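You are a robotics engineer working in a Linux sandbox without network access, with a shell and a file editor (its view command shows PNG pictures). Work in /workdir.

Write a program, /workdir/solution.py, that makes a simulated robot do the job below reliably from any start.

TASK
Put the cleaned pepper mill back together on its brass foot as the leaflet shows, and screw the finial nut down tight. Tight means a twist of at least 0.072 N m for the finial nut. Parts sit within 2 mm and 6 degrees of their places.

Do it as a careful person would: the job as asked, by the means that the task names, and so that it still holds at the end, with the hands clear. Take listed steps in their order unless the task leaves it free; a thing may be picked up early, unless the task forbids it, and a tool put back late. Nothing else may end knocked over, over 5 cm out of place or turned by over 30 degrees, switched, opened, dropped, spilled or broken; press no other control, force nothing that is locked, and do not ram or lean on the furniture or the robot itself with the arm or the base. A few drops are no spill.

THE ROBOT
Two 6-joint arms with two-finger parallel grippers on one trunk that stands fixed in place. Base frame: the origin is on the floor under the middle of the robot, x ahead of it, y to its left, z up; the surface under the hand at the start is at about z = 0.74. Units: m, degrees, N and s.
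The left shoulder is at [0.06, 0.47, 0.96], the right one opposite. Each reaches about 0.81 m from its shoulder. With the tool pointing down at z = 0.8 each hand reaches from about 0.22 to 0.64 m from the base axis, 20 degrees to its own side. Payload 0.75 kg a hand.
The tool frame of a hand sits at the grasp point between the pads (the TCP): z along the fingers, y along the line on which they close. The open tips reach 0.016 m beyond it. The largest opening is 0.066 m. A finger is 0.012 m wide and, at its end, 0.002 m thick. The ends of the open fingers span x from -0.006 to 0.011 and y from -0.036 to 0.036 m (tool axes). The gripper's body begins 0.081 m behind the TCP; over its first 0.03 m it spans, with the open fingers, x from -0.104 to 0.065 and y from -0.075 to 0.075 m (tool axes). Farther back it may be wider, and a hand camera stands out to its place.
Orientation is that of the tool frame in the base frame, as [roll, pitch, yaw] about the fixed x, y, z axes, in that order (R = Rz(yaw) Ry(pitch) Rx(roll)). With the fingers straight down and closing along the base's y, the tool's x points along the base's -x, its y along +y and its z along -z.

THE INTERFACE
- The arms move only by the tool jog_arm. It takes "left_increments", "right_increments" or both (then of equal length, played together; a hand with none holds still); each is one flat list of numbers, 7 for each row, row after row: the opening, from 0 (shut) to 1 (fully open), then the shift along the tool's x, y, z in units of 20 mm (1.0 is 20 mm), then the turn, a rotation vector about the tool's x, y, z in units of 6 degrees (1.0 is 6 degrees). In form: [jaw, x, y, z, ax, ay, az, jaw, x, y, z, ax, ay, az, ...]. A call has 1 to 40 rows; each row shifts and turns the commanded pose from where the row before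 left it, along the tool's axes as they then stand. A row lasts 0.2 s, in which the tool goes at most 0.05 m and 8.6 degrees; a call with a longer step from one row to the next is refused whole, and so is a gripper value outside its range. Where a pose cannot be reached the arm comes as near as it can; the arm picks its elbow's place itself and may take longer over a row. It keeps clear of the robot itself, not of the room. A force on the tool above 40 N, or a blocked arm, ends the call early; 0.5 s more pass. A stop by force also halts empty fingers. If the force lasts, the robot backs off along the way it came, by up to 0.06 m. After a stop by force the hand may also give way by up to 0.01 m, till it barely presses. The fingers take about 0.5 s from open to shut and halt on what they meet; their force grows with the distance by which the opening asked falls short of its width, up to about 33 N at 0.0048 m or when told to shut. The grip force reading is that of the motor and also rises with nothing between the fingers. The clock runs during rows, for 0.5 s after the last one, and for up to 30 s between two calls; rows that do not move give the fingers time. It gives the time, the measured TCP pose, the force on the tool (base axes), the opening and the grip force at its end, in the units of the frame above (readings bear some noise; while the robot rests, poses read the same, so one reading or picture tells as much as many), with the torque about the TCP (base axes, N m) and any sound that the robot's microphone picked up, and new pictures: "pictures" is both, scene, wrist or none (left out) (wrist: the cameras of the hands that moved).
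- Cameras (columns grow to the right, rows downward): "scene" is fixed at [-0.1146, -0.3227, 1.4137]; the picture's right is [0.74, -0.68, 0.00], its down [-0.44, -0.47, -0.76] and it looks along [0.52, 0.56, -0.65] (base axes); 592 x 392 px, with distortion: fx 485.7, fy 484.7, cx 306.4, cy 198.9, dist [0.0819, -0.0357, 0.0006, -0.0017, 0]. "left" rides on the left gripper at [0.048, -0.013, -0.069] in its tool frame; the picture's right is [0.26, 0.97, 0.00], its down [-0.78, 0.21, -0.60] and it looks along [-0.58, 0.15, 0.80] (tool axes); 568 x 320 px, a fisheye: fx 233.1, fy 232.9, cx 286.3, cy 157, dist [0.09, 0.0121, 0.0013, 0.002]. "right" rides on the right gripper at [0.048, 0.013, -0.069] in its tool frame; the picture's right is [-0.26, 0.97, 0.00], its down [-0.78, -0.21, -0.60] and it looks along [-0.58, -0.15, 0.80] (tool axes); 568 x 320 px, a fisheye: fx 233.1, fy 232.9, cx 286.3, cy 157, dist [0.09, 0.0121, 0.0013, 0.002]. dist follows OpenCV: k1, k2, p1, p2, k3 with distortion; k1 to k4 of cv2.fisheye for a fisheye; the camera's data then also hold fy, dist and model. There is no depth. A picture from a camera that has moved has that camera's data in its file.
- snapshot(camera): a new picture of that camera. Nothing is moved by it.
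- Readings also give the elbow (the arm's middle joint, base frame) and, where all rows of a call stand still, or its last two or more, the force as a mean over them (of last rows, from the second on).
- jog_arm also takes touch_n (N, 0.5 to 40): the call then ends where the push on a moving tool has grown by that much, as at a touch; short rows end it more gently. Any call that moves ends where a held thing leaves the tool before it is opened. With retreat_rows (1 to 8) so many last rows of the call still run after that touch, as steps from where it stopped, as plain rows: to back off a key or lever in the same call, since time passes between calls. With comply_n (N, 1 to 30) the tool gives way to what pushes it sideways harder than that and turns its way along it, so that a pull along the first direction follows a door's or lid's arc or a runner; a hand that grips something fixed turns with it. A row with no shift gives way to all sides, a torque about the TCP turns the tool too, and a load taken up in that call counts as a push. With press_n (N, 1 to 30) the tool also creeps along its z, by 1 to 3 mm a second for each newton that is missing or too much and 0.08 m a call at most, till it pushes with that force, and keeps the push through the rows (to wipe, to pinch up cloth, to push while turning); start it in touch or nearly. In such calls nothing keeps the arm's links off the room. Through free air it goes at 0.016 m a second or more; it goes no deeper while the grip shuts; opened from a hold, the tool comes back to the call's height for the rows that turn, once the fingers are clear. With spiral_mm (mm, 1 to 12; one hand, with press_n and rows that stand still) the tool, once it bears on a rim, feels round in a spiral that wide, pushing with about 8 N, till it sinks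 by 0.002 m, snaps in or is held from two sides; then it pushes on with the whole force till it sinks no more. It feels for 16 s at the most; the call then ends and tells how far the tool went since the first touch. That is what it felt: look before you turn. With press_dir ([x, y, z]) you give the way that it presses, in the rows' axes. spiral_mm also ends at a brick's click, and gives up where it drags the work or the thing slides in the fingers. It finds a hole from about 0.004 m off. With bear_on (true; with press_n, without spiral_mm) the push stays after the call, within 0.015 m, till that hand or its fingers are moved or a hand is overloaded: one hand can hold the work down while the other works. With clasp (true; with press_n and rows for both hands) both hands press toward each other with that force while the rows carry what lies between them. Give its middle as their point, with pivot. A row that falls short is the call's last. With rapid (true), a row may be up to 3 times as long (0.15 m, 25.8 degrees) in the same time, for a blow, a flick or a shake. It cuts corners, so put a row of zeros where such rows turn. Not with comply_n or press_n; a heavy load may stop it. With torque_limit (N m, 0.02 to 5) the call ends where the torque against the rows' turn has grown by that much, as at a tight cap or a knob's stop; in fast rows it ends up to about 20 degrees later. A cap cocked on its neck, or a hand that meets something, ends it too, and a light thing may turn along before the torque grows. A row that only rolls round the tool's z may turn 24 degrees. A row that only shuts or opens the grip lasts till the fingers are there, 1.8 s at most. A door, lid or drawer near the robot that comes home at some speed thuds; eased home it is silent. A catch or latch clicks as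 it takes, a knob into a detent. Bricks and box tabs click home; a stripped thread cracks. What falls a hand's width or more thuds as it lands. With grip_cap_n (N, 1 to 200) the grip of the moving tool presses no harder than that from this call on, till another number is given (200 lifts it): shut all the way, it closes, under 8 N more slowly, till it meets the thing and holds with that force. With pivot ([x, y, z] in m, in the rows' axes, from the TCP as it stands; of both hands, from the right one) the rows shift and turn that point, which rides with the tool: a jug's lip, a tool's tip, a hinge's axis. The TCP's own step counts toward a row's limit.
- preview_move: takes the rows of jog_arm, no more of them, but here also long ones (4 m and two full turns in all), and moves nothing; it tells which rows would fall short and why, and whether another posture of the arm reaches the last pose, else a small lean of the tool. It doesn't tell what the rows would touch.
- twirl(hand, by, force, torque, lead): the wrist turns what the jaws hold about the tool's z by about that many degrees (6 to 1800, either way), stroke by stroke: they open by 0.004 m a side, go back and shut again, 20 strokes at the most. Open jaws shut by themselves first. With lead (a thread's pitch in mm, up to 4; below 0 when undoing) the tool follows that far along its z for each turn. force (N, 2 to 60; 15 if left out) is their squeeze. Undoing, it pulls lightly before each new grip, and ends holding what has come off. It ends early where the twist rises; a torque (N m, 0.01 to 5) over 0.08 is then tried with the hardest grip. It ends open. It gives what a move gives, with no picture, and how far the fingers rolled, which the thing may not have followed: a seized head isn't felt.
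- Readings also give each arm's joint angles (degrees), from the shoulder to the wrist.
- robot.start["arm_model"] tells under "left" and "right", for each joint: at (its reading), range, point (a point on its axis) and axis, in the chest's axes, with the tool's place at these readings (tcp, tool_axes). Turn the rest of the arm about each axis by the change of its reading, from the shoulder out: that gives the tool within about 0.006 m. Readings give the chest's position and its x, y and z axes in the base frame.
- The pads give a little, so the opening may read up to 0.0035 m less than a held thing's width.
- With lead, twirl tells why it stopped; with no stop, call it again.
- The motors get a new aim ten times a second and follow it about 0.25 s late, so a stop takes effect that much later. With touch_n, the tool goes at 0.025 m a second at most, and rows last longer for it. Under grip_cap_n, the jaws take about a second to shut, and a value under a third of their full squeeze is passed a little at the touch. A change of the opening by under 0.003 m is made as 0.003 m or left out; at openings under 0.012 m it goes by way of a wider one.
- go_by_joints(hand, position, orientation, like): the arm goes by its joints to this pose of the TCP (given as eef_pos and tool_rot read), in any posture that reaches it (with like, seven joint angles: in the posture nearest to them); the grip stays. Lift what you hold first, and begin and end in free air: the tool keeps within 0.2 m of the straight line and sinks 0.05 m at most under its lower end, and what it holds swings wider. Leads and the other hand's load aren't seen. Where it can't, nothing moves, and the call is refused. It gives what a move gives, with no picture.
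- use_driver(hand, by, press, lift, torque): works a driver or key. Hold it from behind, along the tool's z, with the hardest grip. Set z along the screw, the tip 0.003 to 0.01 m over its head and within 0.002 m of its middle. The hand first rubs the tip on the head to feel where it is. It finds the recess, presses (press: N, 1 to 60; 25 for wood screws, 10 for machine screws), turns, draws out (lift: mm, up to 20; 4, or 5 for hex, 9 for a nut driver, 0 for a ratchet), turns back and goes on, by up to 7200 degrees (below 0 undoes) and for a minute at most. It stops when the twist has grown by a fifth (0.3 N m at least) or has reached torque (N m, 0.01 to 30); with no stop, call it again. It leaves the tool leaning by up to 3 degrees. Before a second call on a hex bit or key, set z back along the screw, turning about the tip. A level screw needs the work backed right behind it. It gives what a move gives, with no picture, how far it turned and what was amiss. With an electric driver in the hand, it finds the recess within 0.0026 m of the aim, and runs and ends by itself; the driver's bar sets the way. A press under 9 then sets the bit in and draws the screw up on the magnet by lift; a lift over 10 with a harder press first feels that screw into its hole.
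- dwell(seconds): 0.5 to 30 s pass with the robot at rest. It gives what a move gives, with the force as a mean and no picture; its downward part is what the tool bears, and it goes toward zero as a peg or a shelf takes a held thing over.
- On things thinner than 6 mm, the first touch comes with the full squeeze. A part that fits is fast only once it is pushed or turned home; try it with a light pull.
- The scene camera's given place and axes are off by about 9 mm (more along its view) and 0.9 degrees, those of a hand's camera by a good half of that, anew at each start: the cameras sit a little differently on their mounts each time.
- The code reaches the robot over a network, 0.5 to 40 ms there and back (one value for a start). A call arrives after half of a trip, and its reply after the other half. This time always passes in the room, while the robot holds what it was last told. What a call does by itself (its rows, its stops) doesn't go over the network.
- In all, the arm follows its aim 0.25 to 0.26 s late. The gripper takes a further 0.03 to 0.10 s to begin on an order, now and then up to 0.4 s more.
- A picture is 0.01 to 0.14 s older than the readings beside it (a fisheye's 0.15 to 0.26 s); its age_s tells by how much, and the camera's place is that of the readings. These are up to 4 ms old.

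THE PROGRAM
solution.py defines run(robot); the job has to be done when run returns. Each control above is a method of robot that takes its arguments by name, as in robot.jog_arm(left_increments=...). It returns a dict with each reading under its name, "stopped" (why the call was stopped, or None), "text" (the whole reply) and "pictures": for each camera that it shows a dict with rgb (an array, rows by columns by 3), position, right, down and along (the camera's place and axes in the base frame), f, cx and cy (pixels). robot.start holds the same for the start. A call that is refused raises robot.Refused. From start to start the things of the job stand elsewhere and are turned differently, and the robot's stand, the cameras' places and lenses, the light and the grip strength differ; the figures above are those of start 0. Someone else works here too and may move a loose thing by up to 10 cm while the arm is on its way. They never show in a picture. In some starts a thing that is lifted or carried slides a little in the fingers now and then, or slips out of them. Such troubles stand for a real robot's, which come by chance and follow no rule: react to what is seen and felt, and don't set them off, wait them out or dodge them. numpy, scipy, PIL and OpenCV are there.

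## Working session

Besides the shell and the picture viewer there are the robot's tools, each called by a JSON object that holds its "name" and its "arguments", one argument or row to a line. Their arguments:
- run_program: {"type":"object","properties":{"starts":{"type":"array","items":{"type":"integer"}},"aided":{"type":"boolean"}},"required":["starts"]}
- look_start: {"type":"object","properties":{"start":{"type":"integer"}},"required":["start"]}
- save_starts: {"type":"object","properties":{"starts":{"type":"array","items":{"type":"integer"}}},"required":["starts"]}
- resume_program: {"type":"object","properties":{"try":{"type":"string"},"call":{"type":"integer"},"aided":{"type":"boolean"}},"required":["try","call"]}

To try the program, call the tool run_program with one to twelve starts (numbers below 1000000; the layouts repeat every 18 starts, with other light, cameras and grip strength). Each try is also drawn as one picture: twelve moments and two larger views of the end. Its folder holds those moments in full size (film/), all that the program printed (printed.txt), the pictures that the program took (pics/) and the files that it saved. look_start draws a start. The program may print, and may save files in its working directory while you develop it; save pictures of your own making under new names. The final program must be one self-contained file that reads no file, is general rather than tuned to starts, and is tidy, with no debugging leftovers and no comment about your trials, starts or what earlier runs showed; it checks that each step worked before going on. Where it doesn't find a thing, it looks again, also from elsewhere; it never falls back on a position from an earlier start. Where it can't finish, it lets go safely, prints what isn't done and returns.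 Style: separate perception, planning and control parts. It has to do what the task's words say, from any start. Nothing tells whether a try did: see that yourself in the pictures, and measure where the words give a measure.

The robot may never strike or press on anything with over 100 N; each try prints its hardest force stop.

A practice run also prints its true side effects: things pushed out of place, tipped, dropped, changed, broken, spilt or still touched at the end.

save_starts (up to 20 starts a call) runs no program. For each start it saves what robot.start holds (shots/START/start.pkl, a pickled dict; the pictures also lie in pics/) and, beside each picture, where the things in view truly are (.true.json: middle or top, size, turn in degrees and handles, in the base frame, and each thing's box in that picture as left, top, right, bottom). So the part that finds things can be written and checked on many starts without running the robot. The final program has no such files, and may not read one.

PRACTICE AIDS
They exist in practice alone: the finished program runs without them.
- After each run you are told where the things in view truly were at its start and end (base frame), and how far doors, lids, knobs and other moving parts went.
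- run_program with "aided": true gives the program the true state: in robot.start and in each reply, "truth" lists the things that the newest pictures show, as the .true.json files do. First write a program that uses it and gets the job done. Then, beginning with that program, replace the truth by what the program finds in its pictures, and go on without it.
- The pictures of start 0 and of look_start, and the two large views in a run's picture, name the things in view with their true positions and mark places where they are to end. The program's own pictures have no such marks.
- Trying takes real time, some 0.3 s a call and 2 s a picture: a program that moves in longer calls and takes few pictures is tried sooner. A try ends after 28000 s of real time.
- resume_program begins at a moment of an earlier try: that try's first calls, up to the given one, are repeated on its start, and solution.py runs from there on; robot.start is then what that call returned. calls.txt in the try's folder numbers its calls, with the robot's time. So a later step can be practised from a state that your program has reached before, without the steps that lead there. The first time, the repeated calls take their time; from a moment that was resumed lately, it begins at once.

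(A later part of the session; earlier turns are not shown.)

```bash
cd /workdir; cat src/d_measure.py src/e_calibration.py src/f_scene.py
```

```text
from c_pictures import *
# =====================================================================
# Perception: finding and measuring parts
# =====================================================================

@dataclass
class Fit:
    """How well a shape at a place explains a picture."""

    place: np.ndarray       # middle of the shape's underside
    strength: float         # mean strength of its edges
    length: float           # of the edges in view, in pixels
    share: float            # of the edges that are in view
    height: float           # mean height of the edges that were seen, over `place`

    @property
    def good(self):
        return self.strength > 0.55 and self.share > 0.7

    @property
    def absent(self):
        return self.strength < 0.45 and self.share > 0.7


def locate(picture, shape, guess, reach, axes=np.eye(2, 3)):
    """Fit an upright shape to a picture's edges, shifting it from a guess along the given axes."""
    pixel = picture.pixel_size(guess + UP * shape.height / 2)
    spacing = max(1.5 * pixel, shape.radius / 10)
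    points, directions = shape.contours(picture.eye - guess, spacing)
    shown = picture.shows(points + guess)
    if shown.sum() < 12:
        return Fit(guess, 0.0, 0.0, 0.0, 0.0)
    points, normals = points[shown], picture.normals(points[shown] + guess, directions[shown])

    def strengths(shifts, blur=0.6, every=1):
        return picture.edge_strength(points[::every] + (guess + shifts @ axes)[:, None], normals[::every], blur)

    shifts = grid(*[np.linspace(-reach, reach, 2 * math.ceil(reach / pixel / 1.5) + 1)] * len(axes))
    shift = shifts[strengths(shifts, 1.0, 1 + len(points) // 70).mean(1).argmax()]
    shift, strength = climb(lambda shifts: strengths(shifts).mean(1), shift, 0.7 * pixel)
    weights = strengths(shift[None])[0] + 1e-6
    return Fit(guess + shift @ axes, strength, len(points) * spacing / pixel, shown.mean(), weights @ points[:, 2] / weights.sum())


def identify(picture, blobs, parts):
    """Match blobs to upright parts by colour, size and edges; gives (score, part, fit), each part and place once."""
    matches = []
    for blob, part in itertools.product(blobs, parts):
        colour, spread = MATERIALS[part.material]
        oddness = norm((blob.colour - colour) / spread) ** 2 + (math.log(blob.radius / (part.radius + 3 * MM)) / 0.25) ** 2
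        guess = at_height(picture.on_plane(blob.pixel, TABLE + part.height / 2), TABLE)
        if oddness < 20 and picture.pixel_size(guess) < 1.8 * MM:
            fit = locate(picture, part.shape, guess, 4 * MM + part.radius / 4)
            if fit.good:
                matches.append(((fit.strength - 0.45) * 10 * (fit.length / 100) ** 0.3 - 0.2 * oddness, part, fit))
    chosen = []
    for score, part, fit in sorted(matches, key=lambda match: -match[0]):
        if score > 0 and all(part is not p and norm(fit.place - f.place) > part.radius + p.radius - 5 * MM for _, p, f in chosen):
            chosen.append((score, part, fit))
    return chosen


def find_mount(pictures):
    """Shift a hand's camera in its model till the fingers lie where these pictures show them."""
    along = np.concatenate([np.linspace(a, b, count) for (a, b), count in zip(FINGER_EDGES, (6, 10, 12))])
    directions = np.repeat(np.diff(FINGER_EDGES, axis=1)[:, 0], (6, 10, 12), axis=0)
    edges = []
    for picture in pictures:
        for side in (-1, 1):
            points = picture.finger(along, side)
            outward = -side * picture.normals(points, picture.finger(along + directions, side) - points)
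            edges.append((picture, points, outward))

    def contrast(shifts):
        total = 0
        for picture, points, outward in edges:
            green = picture.tones @ np.float32([-1, 2.2, -1])
            pixels = picture.project(points - (shifts @ picture.tool[1].T)[:, None])
            total = total + np.clip(sample(green, pixels - 2 * outward) - sample(green, pixels + 2 * outward), -0.3, 0.4).mean(1)
        return total

    def sharpness(shifts):
        return sum(picture.edge_strength(points - (shifts @ picture.tool[1].T)[:, None], outward).mean(1)
                   for picture, points, outward in edges) / len(edges)

    shifts = grid(np.arange(-12, 13, 1.2), np.arange(-12, 13, 1.2), np.arange(-16, 17, 2.5)) * MM
    shift, _ = climb(contrast, shifts[contrast(shifts).argmax()], np.array([0.6, 0.6, 1.2]) * MM, 2)
    return climb(sharpness, shift, np.array([0.3, 0.3, 0.5]) * MM)
from d_measure import *
# =====================================================================
# Perception: calibration of the arms from what they see
# =====================================================================

@dataclass(eq=False)
class Mark:
    """A place where a thing stands or stood."""

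    place: np.ndarray


@dataclass
class Sighting:
    hand: str
    q: np.ndarray
    ray: np.ndarray         # toward a point of the thing's axis, in the camera's axes
    height: float           # of that point
    mark: Mark
    error: float            # angle


class Calibration:
    """Bundle adjustment: the arms' errors and the marks' places that best explain all sightings."""

    def __init__(self, models):
        self.models, self.sightings = models, []

    def add(self, picture, fit, mark):
        point = fit.place + UP * fit.height
        ray = (point - picture.eye) @ picture.axes
        error = (0.25 + 1.5 / math.sqrt(fit.length) + (1 - fit.share)) / picture.focal[0]
        self.sightings.append(Sighting(picture.model.hand, picture.q, ray / norm(ray), point[2], mark, error))

    def solve(self, rounds=3, tolerance=1.5):
        """Sightings that are off by much more than `tolerance` times their error count for little."""
        marks = list(dict.fromkeys(s.mark for s in self.sightings))
        spread = ArmModel.SPREAD
        for _ in range(rounds):
            size = 2 * len(spread) + 2 * len(marks)
            prior = np.r_[np.tile(spread, 2), np.full(2 * len(marks), 0.1)] ** -2
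            normal = np.diag(prior)
            gradient = prior * np.r_[self.models["left"].errors, self.models["right"].errors, np.zeros(2 * len(marks))]
            for index, hand in enumerate(HANDS):
                sightings = [s for s in self.sightings if s.hand == hand]
                if not sightings:
                    continue
                misses, by_errors, by_place = self.linearise(self.models[hand], sightings)
                slopes = np.zeros((len(sightings), 3, size))
                slopes[..., index * len(spread):(index + 1) * len(spread)] = by_errors
                for slope, sighting, block in zip(slopes, sightings, by_place):
                    first = 2 * len(spread) + 2 * marks.index(sighting.mark)
                    slope[:, first:first + 2] = block
                weighted = (slopes / (1 + (misses ** 2).sum(1) / tolerance ** 2)[:, None, None]).reshape(-1, size)
                normal += weighted.T @ slopes.reshape(-1, size)
                gradient += weighted.T @ misses.ravel()
            step = -np.linalg.solve(normal, gradient)
            for hand, change in zip(HANDS, step[:2 * len(spread)].reshape(2, -1)):
                self.models[hand].set_errors(self.models[hand].errors + change)
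            for mark, change in zip(marks, step[2 * len(spread):].reshape(-1, 2)):
                mark.place = mark.place + [*change, 0]

    @staticmethod
    def linearise(model, sightings):
        """Misses in units of each sighting's error, and their slopes by the arm's errors and by the mark's place."""
        postures, posture_of = np.unique([s.q for s in sightings], axis=0, return_inverse=True)
        points = np.array([at_height(s.mark.place, s.height) for s in sightings])
        rays, errors = np.array([s.ray for s in sightings]), np.array([[s.error] for s in sightings])
        known = model.errors

        def misses(change=0.0, shift=0.0):
            model.set_errors(known + change)
            eyes, axes = (np.array(values)[posture_of.ravel()] for values in zip(*map(model.camera, postures)))
            local = np.einsum("ni,nij->nj", points + shift - eyes, axes)
            return (local / np.linalg.norm(local, axis=1, keepdims=True) - rays) / errors

        by_errors = np.stack([misses(change=1e-6 * unit) for unit in np.eye(len(known))], -1)
        by_place = np.stack([misses(shift=1e-6 * unit) for unit in np.eye(2, 3)], -1)
        present = misses()
        return present, (by_errors - present[..., None]) / 1e-6, (by_place - present[..., None]) / 1e-6
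from e_calibration import *
# =====================================================================
# Perception: the scene
# =====================================================================

class Scene:
    """What is known of the table: the mat, the leaflet, the loose parts and the mill as far as it is built."""

    CELL = 5 * MM
    LEAFLET_WIDTH, LEAFLET_HEIGHT, LEAFLET_LEAN = 0.42, 0.265, 0.4

    def __init__(self, models):
        self.calibration = Calibration(models)
        self.marks = {}             # of the parts that stand on the mat; the foot's is the mill's
        self.built = 1
        self.held = None

    def shape(self, part):
        return mill_shape(self.built) if part is FOOT else part.shape

    def place(self, part):
        return self.marks[part].place

    @property
    def loose(self):
        return [part for part in [FOOT] + PARTS[self.built:] if part is not self.held]

    def first_sight(self, pictures):
        """Name the parts and calibrate the arms from pictures of the whole table."""
        finds = [(picture, *match) for picture in pictures for match in identify(picture, picture.blobs(), PARTS)]
        while finds:
            groups = [[other for other in finds if other[2] is part and norm(other[3].place - fit.place) < 0.04]
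                      for _, _, part, fit in finds]
            group = max(groups, key=lambda group: sum(find[1] for find in group))
            part, mark = group[0][2], Mark(np.median([find[3].place for find in group], axis=0))
            self.marks[part] = mark
            for picture, _, _, fit in group:
                self.calibration.add(picture, fit, mark)
            finds = [find for find in finds if find[2] is not part and norm(find[3].place - mark.place) > part.radius]
        for tolerance in (12, 4, 2):
            self.calibration.solve(3, tolerance)
        for reach in (6 * MM, 3 * MM):
            self.calibration.sightings.clear()
            for picture in pictures:
                picture.settle()
                self.measure(picture, reach)
            self.calibration.solve()
        self.map_table(pictures)

    def measure(self, picture, reach):
        """Fit the parts that should be in a picture; the good fits serve the calibration."""
        fits = {part: locate(picture, self.shape(part), mark.place, reach) for part, mark in self.marks.items()
                if picture.pixel_size(mark.place) < 2 * MM}
        for part, fit in fits.items():
            if fit.good:
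                self.calibration.add(picture, fit, self.marks[part])
        return fits

    def observe(self, picture):
        """Take in a picture: refine the calibration and follow parts that have been moved or were missing."""
        fits = self.measure(picture, 4 * MM)
        standing = [part for part in self.marks if not (part in fits and fits[part].absent)]
        strange = [blob for blob in picture.blobs() if not any(self.covers(picture, part, blob) for part in standing)]
        unseen = [part for part in self.loose if not (part in fits and fits[part].good)]
        for score, part, fit in identify(picture, strange, [part for part in unseen if self.shape(part) is not None]):
            if fit.share > 0.85 and score > (4 if part in standing else 1.5):
                self.marks[part] = Mark(fit.place)
                self.calibration.add(picture, fit, self.marks[part])
        self.calibration.solve(1)
        picture.settle()

    def covers(self, picture, part, blob):
        """Whether a blob lies where a part should show."""
        heights = np.arange(0, SHAFT_TOP if part is FOOT else part.height, 4 * MM)
        axis = self.place(part) + heights[:, None] * UP
        distances = np.linalg.norm(picture.project(axis) - blob.pixel, axis=1) * [picture.pixel_size(point) for point in axis]
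        return (distances < np.where(heights < self.shape(part).height, part.radius, 0) + 6 * MM).any()

    def renew(self, part, place=None):
        """A part has been touched, so older sightings no longer tell where it is."""
        self.marks[part] = Mark(at_height(self.place(part) if place is None else place, TABLE))

    def map_table(self, pictures):
        """Find the mat's extent and the leaflet, which hides an oblong of it."""
        self.xs, self.ys = (np.arange(low - 0.05, high + 0.05, self.CELL) for low, high in WORK_AREA.T)
        cells = grid(self.xs, self.ys, [TABLE])
        views, hits = np.zeros((2, len(cells)))
        for picture in pictures:
            picture.settle()
            shown = picture.shows(cells)
            views, hits = views + shown, hits + shown * sample(picture.mat.astype(np.float32), picture.project(cells))
        mat = (hits > 0.2 * views + 0.3).reshape(len(self.xs), -1).astype(np.float32)
        half = round(self.LEAFLET_WIDTH / 2 / self.CELL)
        pattern = np.ones((21, 2 * half + 11), np.float32)
        pattern[10:, 5:-5] = -1
        row, column = np.unravel_index(cv2.filter2D(mat - 0.4, -1, pattern).argmax(), mat.shape)
        self.leaflet = np.array([self.xs[row], self.ys[column]])        # middle of its front edge
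        whole = cv2.morphologyEx(mat.astype(np.uint8), cv2.MORPH_CLOSE, np.ones((19, 19), np.uint8), borderValue=0)
        self.margins = cv2.distanceTransform(whole, cv2.DIST_L2, 5) * self.CELL

    def margin(self, point):
        """How far a point lies inside the mat."""
        return self.margins[np.abs(self.xs - point[0]).argmin(), np.abs(self.ys - point[1]).argmin()]
```

```bash
cd /workdir; cat src/g_planning.py src/h_arm.py
```

```text
from f_scene import *
# =====================================================================
# Planning: how to stand at a part, which way to go, where to build
# =====================================================================

TRAVEL_HEIGHT = 0.96
LOWEST_ON_SHAFT = 0.802         # with the tool any lower, the shaft would meet the gripper's body
PAD_MIDDLE = 4 * MM             # tool x
TILTS = (0, 10, -10, 20, -20, 30, -30)      # degrees by which a hand may lean to reach a part
PARKING = {"left": np.array([0.33, 0.50, 1.04]), "right": np.array([0.33, -0.47, 1.04])}

# Boxes round the gripper's rail, motor, wrist and camera: low and high corners in tool axes (mm).
GRIPPER_BOXES = np.array([[(-24, -80, -105), (24, 80, -76)], [(-118, -24, -142), (-60, 24, -92)],
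                          [(-60, -28, -200), (28, 28, -100)], [(24, -28, -100), (65, 28, -55)]]) * MM


@dataclass
class Stance:
    """How a hand stands to take a part or to let it go."""

    hand: str
    point: np.ndarray
    axes: np.ndarray
    spot: np.ndarray        # middle of the part's underside, in tool axes
    room: float             # least distance between the gripper and other things
    merit: float


def opening(part):
    return min(0.066, max(part.width + 0.018, 0.032))


def gripper_boxes(gap):
    boxes = list(GRIPPER_BOXES)
    for front, back in itertools.pairwise(np.array([16, 8, -2, -14, -28, -44, -76]) * MM):
        taper = min(1, (FINGER_END - back) / 0.06)
        low, high = (-2 * MM - 0.026 * taper, gap / 2, back), (0.01 + 0.018 * taper, gap / 2 + 3 * MM + 0.027 * taper, front)
        boxes += [(low, high), np.sort(np.array([low, high]) * [1, -1, 1], axis=0)]
    return np.array(boxes)


def room(obstacles, boxes, poses):
    """Least distance, up to 0.05 m, between points and boxes that ride on the tool through the poses."""
    least = 0.05
    for point, axes in poses:
        local = (obstacles - point) @ axes
        local = local[((local > boxes[:, 0].min(0) - least) & (local < boxes[:, 1].max(0) + least)).all(1), None]
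        least = np.maximum(boxes[:, 0] - local, local - boxes[:, 1]).max(2).min(initial=least)
    return least


def cylinder(place, radius, height):
    rims = [np.c_[radius * circle(int(radius / MM) + 1), np.full(int(radius / MM) + 1, z)]
            for z in np.linspace(0, height, int(height / 0.012) + 2)]
    return np.concatenate(rims + [rims[-1] * [0.5, 0.5, 1]]) + place


class Planner:
    def __init__(self, scene, models):
        self.scene, self.models = scene, models

    # ----- obstacles and reach

    def obstacles(self, without=None, mill=None, built=None):
        """Points on all that a gripper must keep clear of; the mill may be thought of elsewhere or further built."""
        scene = self.scene
        front, middle = scene.leaflet
        z, y = grid(np.arange(0, scene.LEAFLET_HEIGHT + 0.01, 0.01), np.linspace(-0.5, 0.5, 43) * (scene.LEAFLET_WIDTH + 0.02)).T
        points = [np.c_[front + scene.LEAFLET_LEAN * z, middle + y, TABLE + z],
                  grid([0.168], np.arange(-0.6, 0.6, 0.015), [0.77, 0.8, 0.825])]
        points += [cylinder(at_height(SHOULDER[hand], 0.83), 0.055, 0.17) for hand in HANDS]
        for part, mark in scene.marks.items():
            if part is FOOT and without is not FOOT:
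                place = mark.place if mill is None else mill
                points.append(cylinder(place, 4 * MM, SHAFT_TOP))
                points += [cylinder(place, p.radius, p.seat + p.height) for p in PARTS[:built or scene.built]]
            elif part is not without and part not in PARTS[:built or 0]:
                points.append(cylinder(mark.place, part.radius, part.height))
        return np.concatenate(points)

    def above(self, hand, point, axes):
        """Where the tool gets to the travelling height: straight above the point or, at a stretch, further in."""
        model = self.models[hand]
        bearing, distance = model.polar(point)
        for inward in np.arange(0, 0.2, 0.01):
            top = model.from_polar(bearing, distance - inward, max(point[2], TRAVEL_HEIGHT))
            if model.joints(top, axes, 2 * DEG) is not None:
                return top
        return None

    def way_up(self, hand, point, axes, clear=0.05):
        """Corners of the way from a point straight up by `clear` and on to the travelling height; None if out of reach."""
        corners = [point, point + UP * clear]
        if any(self.models[hand].joints(corner, axes, 3 * DEG) is None for corner in corners):
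            return None
        top = self.above(hand, corners[1], axes)
        return None if top is None else corners + [top]

    def builds(self, hand, place):
        """Whether a hand can put parts on a mill at this place."""
        model = self.models[hand]
        axes = tool_axes(model.polar(place)[0])
        return model.polar(place)[1] > 0.28 and model.joints(at_height(place, TRAVEL_HEIGHT), axes, 5 * DEG) is not None

    def builders(self):
        return [hand for hand in HANDS if self.builds(hand, self.scene.place(FOOT))]

    # ----- stances

    def stance(self, hand, place, choices, gap, obstacles):
        """The best of some (axes, spot) for standing at a place; None if none is in reach."""
        bearing, distance = self.models[hand].polar(place)
        boxes, best = gripper_boxes(gap), None
        obstacles = obstacles[np.hypot(*(obstacles - place)[:, :2].T) < 0.22]
        for axes, spot in choices:
            way = self.way_up(hand, place - axes @ spot, axes)
            if way is None:
                continue
            points = [*np.linspace(way[0], way[1], 3), *np.linspace(way[1], way[2], 5)[1:]]
            free = room(obstacles, boxes, [(point, axes) for point in points])
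            yaw, tilt = yaw_and_tilt(axes)
            merit = (min(free, 0.008) + 0.3 * min(free, 0.02) - 1.2 * MM * abs(wrap(yaw - bearing)) - 0.008 * abs(tilt)
                     - 0.03 * max(0, distance - 0.5))
            if best is None or merit > best.merit:
                best = Stance(hand, way[0], axes, spot, free, merit)
        return best

    def yaws(self, hand, place):
        return self.models[hand].polar(place)[0] + np.arange(-165, 166, 15) * DEG

    def grasp(self, part, place, hands, tilts=(0,), obstacles=None):
        """The best stance for taking a part from a place; None if there is no safe one."""
        obstacles = self.obstacles(without=part) if obstacles is None else obstacles
        end = np.array([1 * MM if part is NUT else PAD_MIDDLE, 0, FINGER_END])
        stances = []
        for hand, tilt in itertools.product(hands, np.array(tilts) * DEG):
            spot = end - tool_axes(0, tilt).T @ UP * (part.grip + 3 * MM * abs(math.sin(tilt)))
            choices = [(tool_axes(yaw, tilt), spot) for yaw in self.yaws(hand, place)]
            stances.append(self.stance(hand, place, choices, opening(part), obstacles))
        return max((s for s in stances if s and s.room > 3 * MM), key=lambda s: s.merit, default=None)

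    def setting(self, part, place, held):
        """The best stance for setting a part down as it is held; None if there is no safe one."""
        tilt = yaw_and_tilt(held.axes)[1]
        choices = [(tool_axes(yaw, tilt), held.spot) for yaw in self.yaws(held.hand, place)]
        best = self.stance(held.hand, place, choices, opening(part), self.obstacles(without=part))
        return best if best and best.room > 5 * MM else None

    def threading(self, hand, part, spot):
        """Tool axes for putting a part on the shaft, with room to twist it."""
        place, boxes = self.scene.place(FOOT), gripper_boxes(opening(part))
        obstacles, bearing = self.obstacles(without=FOOT), self.models[hand].polar(place)[0]
        point = at_height(place, max(LOWEST_ON_SHAFT, TABLE + part.seat + spot[2]))
        twists = np.linspace(-60, 60, 7) * DEG if part.keyed else [0]
        return max((tool_axes(bearing + turn * DEG) for turn in sorted(range(-105, 106, 15), key=abs)),
                   key=lambda axes: min(0.02, room(obstacles, boxes, [(point, rot_z(t) @ axes) for t in twists])))

    # ----- places

    def open_places(self, part, spacing=0.02):
        """Places on the mat where a part could stand, and how far each is from the nearest other thing."""
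        scene = self.scene
        places = grid(*[np.arange(low, high, spacing) for low, high in WORK_AREA.T], [TABLE])
        places = places[[scene.margin(place) > part.radius + 0.02 for place in places]]
        apart = [np.linalg.norm(places - mark.place, axis=1) - other.radius - part.radius - 0.03 * (other is FOOT)
                 for other, mark in scene.marks.items() if other is not part]
        return places, np.min(apart, axis=0, initial=1)

    def foot_move(self):
        """A stance for taking the foot and the place to build at; None if the foot's own place serves best."""
        scene, here = self.scene, self.scene.place(FOOT)
        takers = {part: {hand for hand in HANDS if self.grasp(part, mark.place, [hand], obstacles=self.obstacles(part, here + UP))}
                  for part, mark in scene.marks.items() if part is not FOOT}

        def cost(place):
            hands = {hand for hand in HANDS if self.builds(hand, place)}
            beside_leaflet = abs(place[1] - scene.leaflet[1]) > scene.LEAFLET_WIDTH / 2 + 0.14
            if not hands or place[0] < 0.24 or place[0] > scene.leaflet[0] - 0.06 and not beside_leaflet:
                return math.inf
            crowding = sum(max(0, 0.085 + part.radius - norm(scene.place(part) - place)) for part in takers) / 0.03
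            stretch = sum(max(0, self.models[hand].polar(place)[1] - 0.48) for hand in hands) / 0.3
            return sum(not hands & able for able in takers.values()) + crowding + stretch + 2.5 * (place is not here)

        places, apart = self.open_places(FOOT, 0.01)
        stances = [self.grasp(FOOT, here, [hand], TILTS) for hand in HANDS]
        stances = sorted(filter(None, stances), key=lambda stance: -stance.merit)
        for site in sorted([here, *places[apart > 0.02]], key=cost):
            if cost(site) == math.inf:
                break
            if site is here:
                return None
            for stance in stances:
                setting = self.builds(stance.hand, site) and self.setting(FOOT, site, stance)
                if setting and setting.room > 0.012:
                    return stance, site
        raise Trouble("there is no place to build at")

    def handover(self, part, held):
        """A stance that sets a held part down where a building hand can take it upright; None if there is none."""
        places, apart = self.open_places(part)
        builders = self.builders()

        def merit(index):
            distances = [self.models[hand].polar(places[index])[1] for hand in (held.hand, *builders)]
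            stretch = max(0, distances[0] - 0.5) + max(0, min(distances[1:]) - 0.5)
            return min(apart[index], 0.05) - 0.3 * stretch - 0.02 * norm(places[index] - held.point)

        for index in sorted(np.flatnonzero(apart > 0.015), key=merit, reverse=True)[:60]:
            setting = self.setting(part, places[index], held)
            again = setting and self.grasp(part, places[index], builders)
            if again and again.room > 6 * MM:
                return setting
        return None

    # ----- ways

    def route(self, hand, start, start_axes, goal, axes, load=None):
        """Poses that lead up to the travelling height, round the shoulder and down to the goal.

        load: the part that is carried and its spot
        """
        model, boxes = self.models[hand], gripper_boxes(0.066)
        if load:
            part, spot = load
            boxes = np.concatenate([boxes, [spot + [(-part.radius, -part.radius, -part.height), (part.radius, part.radius, 0)]]])
        tops = self.above(hand, start, start_axes), self.above(hand, goal, axes)
        if tops[0] is None or tops[1] is None:
            raise Trouble("a place is out of the %s arm's reach" % hand)
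        ends = []
        for top, (yaw, tilt) in zip(tops, map(yaw_and_tilt, (start_axes, axes))):
            bearing, distance = model.polar(top)
            ends.append(np.array([bearing, distance, top[2], wrap(yaw - bearing), tilt]))
        obstacles, ways = self.obstacles(), []
        for limit in (1.0, 0.45, 0.35):
            corners = [ends[0], *[np.minimum(end, [9, limit, 9, 9, 9]) for end in ends], ends[1]]
            steps = np.concatenate([np.linspace(a, b, 10) for a, b in itertools.pairwise(corners)])
            poses = [(model.from_polar(*step[:3]), tool_axes(step[0] + step[3], step[4])) for step in steps]
            if all(model.joints(*pose) is not None for pose in poses):
                ways.append((min(0.02, room(obstacles, boxes, poses)), limit, poses))
        if not ways:
            raise Trouble("no way is open to the %s arm" % hand)
        return max(ways)[2] + [(goal, axes)]
from g_planning import *
# =====================================================================
# Control: one arm
# =====================================================================

class Arm:
    """Moves one arm in the calibrated frame, leading its soft joints by their sag and friction."""

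    FULL_GAP = 0.066
    STIFFNESS = 160.0       # of shoulder and elbow, N m per radian

    def __init__(self, robot, hand):
        self.robot, self.hand = robot, hand
        self.read(robot.start)
        camera, (point, axes) = robot.start["pictures"][hand], forward(hand, self.q)
        self.model = ArmModel(hand, axes.T @ (camera["position"] - point),
                              axes.T @ np.column_stack([camera[name] for name in ("right", "down", "along")]))
        self.jaw = 1.0
        self.aim = self.q + self.lag(self.q)[0]
        self.aim_known = False

    # ----- readings

    def read(self, reply):
        self.reply = reply
        axes = Rotation.from_euler("xyz", reply[self.hand + "_tool_rot"], degrees=True).as_matrix()
        q = inverse(self.hand, np.array(reply[self.hand + "_eef_pos"]), axes)
        self.q = self.q if q is None else q
        self.gap = reply[self.hand + "_finger_gap"]

    @property
    def pose(self):
        return self.model.tool(self.q)

    def place_of(self, spot, q=None):
        point, axes = self.model.tool(self.q if q is None else q)
        return point + axes @ spot

    def picture(self):
        return Picture(self.robot.snapshot(camera=self.hand)["pictures"][self.hand], self.model, self.q, self.gap)

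    # ----- commands

    @staticmethod
    def lag(q):
        """By how much the command leads a resting joint: the middle and half the width of its dead band."""
        forearm = FOREARM * math.sin(q[1] + q[2]) + 0.08 * math.sin(q[1] + q[2] + q[4])
        levers = np.array([0, 1.3 * (rot_y(q[1]) @ UPPER_ARM)[0] + forearm, forearm, 0, 0, 0])
        return -2.1 * DEG * levers, (np.array([0.26, 0.05, 0.13, 0.15, 0.15, 0.3]) + 1.35 * np.abs(levers)) * DEG

    def sync(self):
        """In free air, set the robot's command to the aim kept here."""
        point, axes = forward(self.hand, self.aim)
        angles = Rotation.from_matrix(axes).as_euler("xyz", degrees=True)
        self.read(self.robot.go_by_joints(hand=self.hand, position=point.tolist(), orientation=angles.tolist()))
        self.aim_known = True

    def rows(self, start, end):
        """Rows of jog_arm that take the command from one set of joint angles to another."""
        (point, axes), (next_point, next_axes) = forward(self.hand, start), forward(self.hand, end)
        shift, turn = axes.T @ (next_point - point) / 0.02, rotation_vector(axes.T @ next_axes) / (6 * DEG)
        if norm(shift) > 2.4 or norm(turn) > (3.9 if np.array_equal(start[:5], end[:5]) else 1.4):
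            return self.rows(start, (start + end) / 2) + self.rows((start + end) / 2, end)
        return [[self.jaw, *shift, *turn]]

    def send(self, aims, rest=1, **options):
        """Run the command through these joint angles and rest for some rows; raises Trouble at a stop."""
        aims = [self.aim, *aims]
        rows = [row for pair in itertools.pairwise(aims) for row in self.rows(*pair)] + [[self.jaw] + [0] * 6] * rest
        self.aim = aims[-1]
        for first in range(0, len(rows), 40):
            flat = [float(value) for row in rows[first:first + 40] for value in row]
            self.read(self.robot.jog_arm(**{self.hand + "_increments": flat}, pictures="none", **options))
            if self.reply["stopped"] or "out of reach" in self.reply["text"]:
                self.aim, self.aim_known = self.q + self.lag(self.q)[0], False
                raise Trouble("the %s arm stopped: %s" % (self.hand, self.reply["stopped"] or "out of reach"))

    def follow(self, path, rest=1):
        """Move the joints along a path; those that it leaves where they are keep their command."""
        aims, aim, last = [], self.aim, self.q
        for q in path:
            sag, friction = self.lag(q)
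            moves = np.abs(q - last) > 0.06 * DEG
            aim, last = np.where(moves, q + sag + np.sign(q - last) * friction, aim), np.where(moves, q, last)
            aims.append(aim)
        self.send(aims, rest)

    def relax(self):
        """Stop pushing."""
        self.send([self.q + self.lag(self.q)[0]])

    def push(self, force):
        """Press straight down on what the tool rests on."""
        sag, friction = self.lag(self.q)
        tool = forward(self.hand, self.q)[0]
        elbow = (rot_y(self.q[1]) @ UPPER_ARM)[0]
        reach = self.model.polar(tool)[1]
        lead = sag + np.array([0, 1, 1, 0, 0, 0]) * friction + np.array([0, reach, reach - elbow, 0, 0, 0]) * force / self.STIFFNESS
        self.send(np.linspace(self.aim, self.q + lead, 5)[1:])

    def grip(self, force):
        self.jaw = 0.0
        self.send([], rest=4, grip_cap_n=force)

    def open(self, gap):
        self.jaw = min(1.0, gap / self.FULL_GAP)
        self.send([], rest=2)

    # ----- moves

    def joint_path(self, poses, step):
        """Joint angles along straight lines through the poses, in even steps."""
        poses = [self.pose, *poses]
        turns = [rotation_vector(a.T @ b) for (_, a), (_, b) in itertools.pairwise(poses)]
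        lengths = [max(norm(b[0] - a[0]) / step, norm(turn) / (6.5 * DEG), 1e-9) for a, b, turn in zip(poses, poses[1:], turns)]
        ends = np.cumsum(lengths)
        path = []
        for reached in np.linspace(0, ends[-1], math.ceil(ends[-1]) + 1)[1:]:
            leg = min(np.searchsorted(ends, reached), len(ends) - 1)
            share = 1 - (ends[leg] - reached) / lengths[leg]
            (point, axes), (next_point, _) = poses[leg:leg + 2]
            path.append(self.model.joints(point + (next_point - point) * share, axes @ rotation(turns[leg] * share), -DEG))
        if any(q is None for q in path):
            raise Trouble("a move leaves the %s arm's reach" % self.hand)
        return path

    def move(self, poses, step=0.03, rest=1):
        self.follow(self.joint_path(poses, step), rest)

    def line(self, point, axes=None, step=0.015, rest=1):
        self.move([(point, self.pose[1] if axes is None else axes)], step, rest)

    def steered(self, q, target, spot):
        """Joint angles like q whose wrist brings a spot of the tool over the target and keeps the tool's heading."""
        place, axes = self.place_of(spot, q), self.model.tool(q)[1]
        slopes = []
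        for nudge in 1e-4 * np.eye(6)[3:]:
            point, turned = self.model.tool(q + nudge)
            slopes.append([*(point + turned @ spot - place)[:2], rotation_vector(turned @ axes.T)[2]])
        return q + np.r_[0, 0, 0, np.linalg.solve(np.transpose(slopes) / 1e-4, [*(target - place)[:2], 0])]

    def trim(self, target, spot, tolerance, tries=4):
        """Bring a spot of the tool over the target by the wrist, whose steps are the finest."""
        for _ in range(tries):
            if norm((target - self.place_of(spot))[:2]) < tolerance:
                break
            self.follow([self.steered(self.q, target, spot)])

    def sink(self, target, spot, step=0.004):
        """Move a spot of the tool down to the target, steering by the wrist; gives the height that it lacks."""
        point, axes = self.pose
        path = self.joint_path([(point + UP * (target - self.place_of(spot))[2], axes)], step)
        self.follow([self.steered(q, target, spot) for q in path])
        return (self.place_of(spot) - target)[2]

    def wiggle(self, target, spot, radius, twists):
        """Shake a spot of the tool round the target and roll through the twists, while the arm keeps its push."""
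        roll = np.eye(6)[5]
        shakes = [radius * np.array([math.cos(2.4 * i), math.sin(2.4 * i), 0]) for i in range(len(twists) - 1)] + [0]
        self.follow([self.steered(self.q + roll * twist, target + shake, spot) for twist, shake in zip(twists, shakes)])
```

```bash
cd /workdir; cat src/i_job.py dev/wrap.py dev/build.py dev/lg.py dev/a2.py
```

```text
from h_arm import *
# =====================================================================
# Control: the job
# =====================================================================

# Poses (x, y, z, yaw and tilt in degrees) from which the hands' cameras cover the table.
VIEWS = {"left": [(0.36, 0.38, 0.95, 45, -10), (0.44, 0.36, 0.96, 30, -5), (0.44, 0.22, 0.95, 45, -10),
                  (0.44, 0.12, 0.95, -45, 10), (0.37, 0.05, 0.95, 45, -10), (0.28, 0.05, 0.94, 0, -10),
                  (0.26, 0.22, 0.97, 0, -10), (0.36, 0.28, 0.93, -85, -10)],
         "right": [(0.38, -0.14, 0.95, -60, -10), (0.44, -0.12, 0.96, -30, -10), (0.26, -0.04, 0.95, 0, -10),
                   (0.38, -0.05, 0.95, 20, 15), (0.44, -0.14, 0.97, 45, -10), (0.36, -0.14, 0.93, 85, -10)]}


class Job:
    TRIES = 6
    GRIP_FORCE = 22

    def __init__(self, robot):
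        self.arms = {hand: Arm(robot, hand) for hand in HANDS}
        models = {hand: arm.model for hand, arm in self.arms.items()}
        self.scene = Scene(models)
        self.planner = Planner(self.scene, models)
        self.arm = None         # the arm at work; the other one is parked
        self.hold = None        # the stance in which it holds scene.held

    def run(self):
        self.survey()
        self.insist(self.place_foot)
        for part in PARTS[1:]:
            self.insist(self.fit, part)
        self.park()

    def insist(self, step, *arguments):
        for _ in range(self.TRIES):
            try:
                return step(*arguments)
            except Trouble as trouble:
                print("Trying again, since", trouble)
                self.recover()
        raise Trouble("%s failed %d times" % (step.__name__, self.TRIES))

    def recover(self):
        arm = self.arm
        point, axes = arm.pose
        if self.scene.held and not self.still_held():
            self.scene.held = None
        if not self.scene.held:
            arm.open(max(arm.gap, 0.02) + 0.012)
        arm.line(self.planner.above(arm.hand, point, axes), step=0.01)
        arm.sync()

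    # ----- moving about

    def use(self, hand):
        if self.arm is not self.arms[hand]:
            self.park()
            self.arm = self.arms[hand]
        return self.arm

    def park(self):
        if self.arm:
            self.go(PARKING[self.arm.hand], DOWN)
            self.arm = None

    def go(self, point, axes):
        load = self.scene.held and (self.scene.held, self.hold.spot)
        self.arm.move(self.planner.route(self.arm.hand, *self.arm.pose, point, axes, load), rest=2)
        self.check_hold()

    def still_held(self):
        return self.arm.gap > self.scene.held.width * 0.6

    def check_hold(self):
        if self.scene.held and not self.still_held():
            raise Trouble("the %s has left the fingers" % self.scene.held.name)

    # ----- looking

    def survey(self):
        for arm in self.arms.values():
            arm.sync()
            arm.move([(at_height(arm.pose[0], 1.04), arm.pose[1]), (PARKING[arm.hand], DOWN)], step=0.04)
        pictures = []
        for hand, arm in self.arms.items():
            for *point, yaw, tilt in VIEWS[hand]:
                arm.line(np.array(point), tool_axes(yaw * DEG, tilt * DEG), step=0.04, rest=2)
                pictures.append(arm.picture())
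            fingers = [pictures[-1]]
            for gap in (0.046, 0.03, 0.017):
                arm.open(gap)
                fingers.append(arm.picture())
            arm.model.mount_at = arm.model.mount_at + find_mount(fingers)[0]
            arm.model.set_errors(arm.model.errors)
            arm.jaw = 1.0
            arm.move([(at_height(arm.pose[0], 0.97), arm.pose[1]), (PARKING[hand], DOWN)], step=0.04)
        for picture in pictures:
            picture.settle()
        self.scene.first_sight(pictures)
        for part in PARTS:
            self.find(part)

    def look(self):
        picture = self.arm.picture()
        self.scene.observe(picture)
        return picture

    def find(self, part):
        """Make sure that a part's place is known, looking the table over if it isn't."""
        for hand in sorted(HANDS, key=lambda hand: self.arms[hand] is not self.arm):
            for *point, yaw, tilt in VIEWS[hand]:
                if part in self.scene.marks:
                    return
                self.use(hand).jaw = 1.0
                self.go(np.array(point), tool_axes(yaw * DEG, tilt * DEG))
                self.look()
        if part not in self.scene.marks:
            raise Trouble("the %s is not to be seen" % part.name)

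    def sight(self, part, expected):
        """Where a part stands that should be close below the hand."""
        picture = self.look()
        fit = locate(picture, self.scene.shape(part), self.scene.place(part), 3 * MM)
        if fit.strength < 0.5:
            del self.scene.marks[part]
        if fit.strength < 0.5 or norm(fit.place - expected) > 8 * MM:
            raise Trouble("the %s is not where it was" % part.name)
        return fit.place

    # ----- taking and setting down

    def take(self, part, stance):
        arm, axes = self.use(stance.hand), stance.axes
        arm.jaw = opening(part) / arm.FULL_GAP
        self.go(stance.point + UP * 0.05, axes)
        place = self.sight(part, stance.point + axes @ stance.spot)
        arm.line(place + UP * 0.014 - axes @ stance.spot, axes, step=0.012, rest=2)
        place = self.sight(part, place)
        self.close_on(part, place, stance.spot)
        fit = locate(arm.picture(), part.shape, place, 3 * MM)
        point, axes = arm.pose
        self.hold = Stance(arm.hand, point, stance.axes, axes.T @ (fit.place - point), stance.room, stance.merit)
        self.scene.held = part
        del self.scene.marks[part]
        arm.line(point + UP * 0.05, step=0.01)
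        self.check_hold()

    def close_on(self, part, place, spot, force=GRIP_FORCE):
        """From a little above, bring the open fingers round a part and grip it."""
        arm = self.arm
        target, end = place + UP * part.grip, spot + arm.pose[1].T @ UP * part.grip
        arm.trim(target, end, 1.2 * MM, 2)
        for _ in range(4):
            lack = arm.sink(target, end)
            if abs(lack) < 1.5 * MM or lack > 6 * MM:
                break
        if abs(lack) > 2.5 * MM:
            raise Trouble("the fingers don't get down round the %s" % part.name)
        arm.trim(target, end, 0.8 * MM)
        arm.grip(force)
        if abs(arm.gap - part.width) > 3 * MM:
            raise Trouble("the fingers have missed the %s" % part.name)

    def set_down(self, stance):
        arm, part = self.arm, self.scene.held
        place = stance.point + stance.axes @ stance.spot
        self.go(stance.point + UP * 0.05, stance.axes)
        arm.line(stance.point + UP * 0.01, stance.axes, step=0.012)
        arm.sink(arm.place_of(stance.spot) * [1, 1, 0] + UP * (TABLE - 3 * MM), stance.spot)
        self.scene.renew(part, arm.place_of(stance.spot))
        self.let_go()
        arm.line(arm.pose[0] + UP * 0.05, step=0.012, rest=2)
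        self.look()

    def let_go(self):
        self.arm.relax()
        self.arm.open(opening(self.scene.held))
        self.scene.held = None

    def fetch(self, part):
        """Get a part into a hand that can put it on the mill, upright."""
        for _ in range(3):
            self.find(part)
            place, builders = self.scene.place(part), self.planner.builders()
            stance = self.planner.grasp(part, place, builders)
            if stance:
                return self.take(part, stance)
            stance = self.planner.grasp(part, place, HANDS, TILTS)
            if not stance:
                raise Trouble("no hand can get at the %s" % part.name)
            self.take(part, stance)
            setting = self.planner.handover(part, self.hold)
            if not setting:
                raise Trouble("there is no room for the %s" % part.name)
            self.set_down(setting)

    # ----- building

    def place_foot(self):
        self.find(FOOT)
        move = self.planner.foot_move()
        if move:
            stance, site = move
            self.take(FOOT, stance)
            self.set_down(self.planner.setting(FOOT, site, self.hold))

    def fit(self, part):
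        if not self.scene.held:
            self.fetch(part)
        shaft = self.thread(part)
        if part is NUT:
            self.screw(shaft)
        else:
            self.let_go()
        self.scene.built += 1
        self.scene.renew(FOOT)
        arm = self.arm
        arm.line(at_height(arm.pose[0], 0.915), step=0.015, rest=2)
        self.look()
        bearing, distance = arm.model.polar(shaft)
        arm.jaw = 1.0
        arm.line(arm.model.from_polar(bearing, max(distance - 0.1, 0.2), 0.91), tool_axes(bearing), step=0.03, rest=2)
        self.look()

    def thread(self, part):
        """Put the held part over the shaft and bring it as far down as the hand can go."""
        arm, scene, spot = self.arm, self.scene, self.hold.spot
        axes = self.planner.threading(arm.hand, part, spot)
        if part is NUT:
            axes = tool_axes(arm.model.polar(scene.place(FOOT))[0] + 160 * DEG)
        self.go(scene.place(FOOT) + UP * (SHAFT_TOP + 0.022) - axes @ (spot + [part.radius, 0, 0]), axes)
        arm.picture()
        arm.line(scene.place(FOOT) + UP * (SHAFT_TOP + 0.018) - axes @ spot, axes, rest=2)
        picture = arm.picture()
        spot = arm.pose[1].T @ (locate(picture, part.shape, arm.place_of(spot), 3 * MM).place - arm.pose[0])
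        shaft = scene.place(FOOT)
        arm.trim(shaft, spot, 1.5 * MM, 1)
        arm.sink(shaft + UP * (SHAFT_TOP + 5 * MM), spot)
        arm.trim(shaft, spot, 0.6 * MM)
        rest = 128 * MM if part is NUT else part.seat
        lowest = max(rest, LOWEST_ON_SHAFT - TABLE - spot[2])

        def height():
            return arm.place_of(spot)[2] - TABLE

        while height() > lowest + 2.5 * MM:
            goal = max(height() - (9 * MM if height() > 0.1 else 14 * MM), lowest - (5 * MM if lowest == rest else 0))
            arm.sink(shaft + UP * goal, spot)
            before = height()
            if before > max(goal + 4.5 * MM, lowest + 2.5 * MM):
                for radius, twists in self.shakes(part, before):
                    arm.wiggle(shaft, spot, radius, twists)
                    if height() < before - 2.5 * MM:
                        break
                else:
                    raise Trouble("the %s sticks %.0f mm above its place" % (part.name, (height() - rest) / MM))
        if lowest == rest:
            arm.sink(shaft + UP * (height() - 6 * MM), spot)
            arm.wiggle(shaft, spot, 1.2 * MM, 3 * DEG * np.sin(np.arange(9) * math.pi / 4))
        return shaft

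    @staticmethod
    def shakes(part, height):
        """Radii and twists with which to work a part past what holds it up at this height."""
        if part.keyed and abs(height - SHAFT_SQUARE) < 5 * MM:
            yield 1.0 * MM, np.linspace(0, 20, 12) * DEG
            yield 1.0 * MM, np.linspace(0, 25, 14) * DEG
            for _ in range(4):
                yield 1.2 * MM, np.linspace(0, -25, 14) * DEG
            for _ in range(4):
                yield 1.8 * MM, np.linspace(0, 25, 14) * DEG
        else:
            for radius in (1.2, 2.0, 2.8):
                yield radius * MM, 4 * DEG * np.sin(np.arange(13) * math.pi / 4)

    def screw(self, shaft):
        arm, roll = self.arm, np.eye(6)[5]
        spot, axes = self.hold.spot, arm.pose[1]
        axes = tool_axes(yaw_and_tilt(axes)[0])
        twists = []
        for stroke in range(11):
            arm.push(4 if stroke < 5 else 14)
            for end in np.linspace(arm.aim[5], -162 * DEG, 4 if stroke < 5 else 7)[1:]:
                arm.send([arm.aim + roll * turn for turn in np.linspace(0, end - arm.aim[5], math.ceil((arm.aim[5] - end) / (14 * DEG)) + 1)[1:]], rest=2)
                twists.append(-arm.reply[arm.hand + "_ft_torque"][2])
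                print("stroke", stroke, "twist %.3f" % twists[-1], "force", arm.reply.get(arm.hand + "_mean force"), (arm.place_of(spot) - shaft) * 1e3)
                tight = stroke >= 5 and np.mean(twists[-2:]) > np.median(twists[:15]) + 0.11
                if tight:
                    break
            arm.relax()
            arm.open(0.034)
            self.scene.held = None
            if tight:
                return
            arm.send([arm.aim + roll * turn for turn in np.linspace(0, 160 * DEG - arm.aim[5], 16)[1:]], rest=2)
            place = shaft + UP * max(NUT.seat, (128 - 0.72 * (stroke + 1)) * MM)
            picture = arm.picture()
            fit = locate(picture, NUT.shape, place, 3 * MM)
            print("nut at", (fit.place - shaft) * 1e3, fit.strength)
            shaft = at_height(fit.place, TABLE)
            spot = np.array([0.7 * MM, 0, FINGER_END + NUT.grip])
            arm.line(fit.place + UP * 6 * MM - axes @ spot, axes)
            self.close_on(NUT, fit.place, spot, 33)


def run(robot):
    Job(robot).run()
"""development wrapper: logs calls, pictures and truth around the real program"""
import sys,pickle,traceback,glob,os;sys.path[:0]=['/workdir/dev']
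import numpy as np
np.set_printoptions(precision=1,suppress=True,linewidth=200)
def install(G,robot,verbose=True):
    LOG=[];T={};Arm=G['Arm'];Job=G['Job'];cur={}
    def where():
        return '/'.join(f.name for f in traceback.extract_stack()[:-2] if f.name in ('survey','place_foot','fit','fetch','take','close_on','set_down','thread','screw','find','recover','trim','sink','wiggle','grip','open','relax','push','go','line','sync','inspect','unscrew','right_up','reseat','tighten','stroke','regrip','stand_up'))
    send=Arm.send;picture=Arm.picture;init=Job.__init__
    def _init(s,*a): init(s,*a);cur['job']=s
    def _send(s,*a,**k):
        try: return send(s,*a,**k)
        finally:
            j=cur['job'];r=s.reply
            LOG.append(dict(k='move',w=where(),h=s.hand,t=r['time'],aim=s.aim,q=s.q,gap=s.gap,pose=s.pose,f=r[s.hand+'_ft_force'],mf=r.get(s.hand+'_mean force'),tq=r[s.hand+'_ft_torque'],built=j.scene.built,held=j.scene.held and j.scene.held.name,spot=j.hold and j.hold.spot))
            x=[l for l in r['text'].split('\n') if not l.startswith(('time','left_','right_','chest','left joints','right joints','stops so far'))]
            if x: print('  ! %.0f'%r['time'],where(),x)
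    def _picture(s):
        got={}
        class R:
            def snapshot(_,**k): got.update(robot.snapshot(**k));return got
        s.robot=R()
        try: p=picture(s)
        finally: s.robot=robot
        j=cur['job'];d=dict(got['pictures'][s.hand]);d['rgb']=G['cv2'].imencode('.png',d['rgb'])[1]
        tr={t['name']:t for t in got.get('truth',[])};T.update(tr)
        LOG.append(dict(k='pic',w=where(),h=s.hand,t=s.reply['time'],q=s.q,gap=s.gap,data=d,truth=tr,model=(s.model.mount_at,s.model.mount_axes,s.model.errors),built=j.scene.built,held=j.scene.held and j.scene.held.name,spot=j.hold and j.hold.spot,marks={p.name:m.place for p,m in j.scene.marks.items()}))
        return p
    Arm.send=_send;Arm.picture=_picture;Job.__init__=_init
    def trace(name):
        f=getattr(Job,name)
        def g(s,*a,**k):
            d=[x.name if hasattr(x,'name') else '%s yaw %.0f tilt %.0f room %.0f at %s'%(x.hand,*np.degrees(G['yaw_and_tilt'](x.axes)),x.room*1e3,np.round(x.point[:2]*100)) for x in a if hasattr(x,'name') or hasattr(x,'room')]
            print('%.0f'%max(A.reply['time'] for A in s.arms.values()),name,*d,flush=True);return f(s,*a,**k)
        setattr(Job,name,g)
    for n in ('take','set_down','thread'):
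        if hasattr(Job,n): trace(n)
    return LOG
def go(path,robot,main=None):
    G={'__name__':'prog'};import types;m=types.ModuleType('prog');sys.modules['prog']=m;G=m.__dict__
    src=open(path).read();open('prog.py','w').write(src)
    exec(compile(src,'prog.py','exec'),G);LOG=install(G,robot)
    try: (main or (lambda G,r:G['run'](r)))(G,robot)
    finally: pickle.dump(LOG,open('log.pkl','wb'))
import glob,re,sys
parts=[re.sub(r'\Afrom \w+ import \*\n','',open(f).read()).strip('\n') for f in sorted(glob.glob('/workdir/src/*.py'))]
open('/workdir/v/built.py','w').write('\n\n\n'.join(parts)+'\n')
if 'final' in sys.argv: open('/workdir/solution.py','w').write(open('/workdir/v/built.py').read())
else: open('/workdir/solution.py','w').write("import sys;sys.path.insert(0,'/workdir/dev')\nimport wrap\ndef run(robot): wrap.go('/workdir/v/built.py',robot)\n")
import sys;sys.path[:0]=['/workdir/dev','/workdir/src']
from i_job import *
import pickle,mont,time,glob
np.set_printoptions(precision=2,suppress=True,linewidth=200)
BY={p.name:p for p in PARTS}
def log(run): return pickle.load(open(f'/workdir/runs/{run}/log.pkl','rb'))
def pic(r):
    m=ArmModel(r['h'],*r['model'][:2]);m.set_errors(r['model'][2]);d=dict(r['data']);d['rgb']=cv2.imdecode(d['rgb'],1)
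    p=Picture(d,m,r['q'],r['gap']);p.r=r;return p
def pics(run,f=lambda r:True): return [pic(r) for r in log(run) if r['k']=='pic' and f(r)]
def crop(p,shape=None,place=None,centre=None,size=70,zoom=3,color=(0,0,255)):
    c=p.project(place+UP*shape.height/2 if centre is None else centre).round().astype(int)
    im=cv2.copyMakeBorder(p.rgb[...,::-1],200,200,200,200,0);c=c.clip(-100,[660,410]);im=im[c[1]+200-size:c[1]+200+size,c[0]+200-size:c[0]+200+size]
    im=cv2.resize(im,None,fx=zoom,fy=zoom,interpolation=cv2.INTER_CUBIC)
    if shape:
        pts=shape.contours(p.eye-place,0.0025)[0]+place
        for u in (p.project(pts[p.shows(pts)])-c+size+0.5)*zoom-0.5: cv2.circle(im,tuple(u.round().astype(int)),1,color,-1)
    return im
from lg import *
run=sys.argv[1];t0,t1=float(sys.argv[2]),float(sys.argv[3])
for r in log(run):
    if t0<=r['t']<=t1:
        if r['k']=='move':
            sag,F=Arm.lag(r['q']);p,a=r['pose'];b=p+a@r['spot'] if r['held'] else p+a[:,2]*0.016
            print('%.1f'%r['t'],r['w'].replace('fit/','').replace('go/','',1)[-34:].ljust(34),np.round((b-[0,0,TABLE])*1e3,1),'band',np.round((r['aim']-r['q']-sag)/F,1),'gap %.1f'%(r['gap']*1e3),'tilt %.1f'%(math.acos(-a[2,2])/DEG),'f',np.round(r['f']),'tz',r['tq'][2])
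        else:
            print('%.1f'%r['t'],'PIC',[(n,t['centre'],t['yaw'],t['tilt']) for n,t in r['truth'].items() if n in sys.argv[4:]])
```

```bash
cd /workdir; mkdir -p bak; cp -r src bak/src_020; ls runs/020_start14 runs/020_start14/film | head -50; cat dev/mont.py; cat dev/a1.py; tail -5 runs/020_start14/calls.txt
```

```text
runs/020_start14:
calls.txt
film
film.png
log.pkl
pics
printed.txt
prog.py
solution.py

runs/020_start14/film:
00_0s.png
01_42s.png
02_83s.png
03_121s.png
04_171s.png
05_238s.png
06_296s.png
07_410s.png
08_565s.png
09_697s.png
10_823s.png
11_948s.png
import cv2,numpy as np,sys
def mont(ims,cols,out,scale=1,labels=None):
    ims=[cv2.imread(i) if isinstance(i,str) else i for i in ims]
    ims=[cv2.resize(i,None,fx=scale,fy=scale,interpolation=cv2.INTER_CUBIC) if scale!=1 else i.copy() for i in ims]
    H=max(i.shape[0] for i in ims);W=max(i.shape[1] for i in ims)
    ims=[cv2.copyMakeBorder(i,0,H-i.shape[0],0,W-i.shape[1],0) for i in ims]
    if labels:
        for i,l in zip(ims,labels): cv2.putText(i,str(l),(3,14),0,0.45,(0,255,255),1)
    while len(ims)%cols: ims.append(np.zeros_like(ims[0]))
    cv2.imwrite(out,np.vstack([np.hstack(ims[r:r+cols]) for r in range(0,len(ims),cols)]))
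if __name__=='__main__':
    import os
    mont(sys.argv[4:],int(sys.argv[2]),sys.argv[1],float(sys.argv[3]),[os.path.basename(a) for a in sys.argv[4:]])
from lg import *
ims=[];lab=[]
for run in ('020_start0','020_start13','020_start11','020_start14'):
    P=pics(run,lambda r:'take' in r['w'] and 'fit' in r['w'] and r['built']==1)[:3]
    for p in P:
        f=locate(p,PARTS[1].shape,p.r['marks']['cone burr'],0.004);ims.append(crop(p,PARTS[1].shape,f.place,size=50));lab.append('%.2f %.2f %s'%(f.strength,f.share,(f.place-p.r['marks']['cone burr'])*1e3))
mont.mont(ims,6,'v/a.png',1,lab)
686 945.1 s jog_arm
687 945.1 s snapshot
688 946.1 s jog_arm
689 947.7 s jog_arm
690 948.4 s go_by_joints
```

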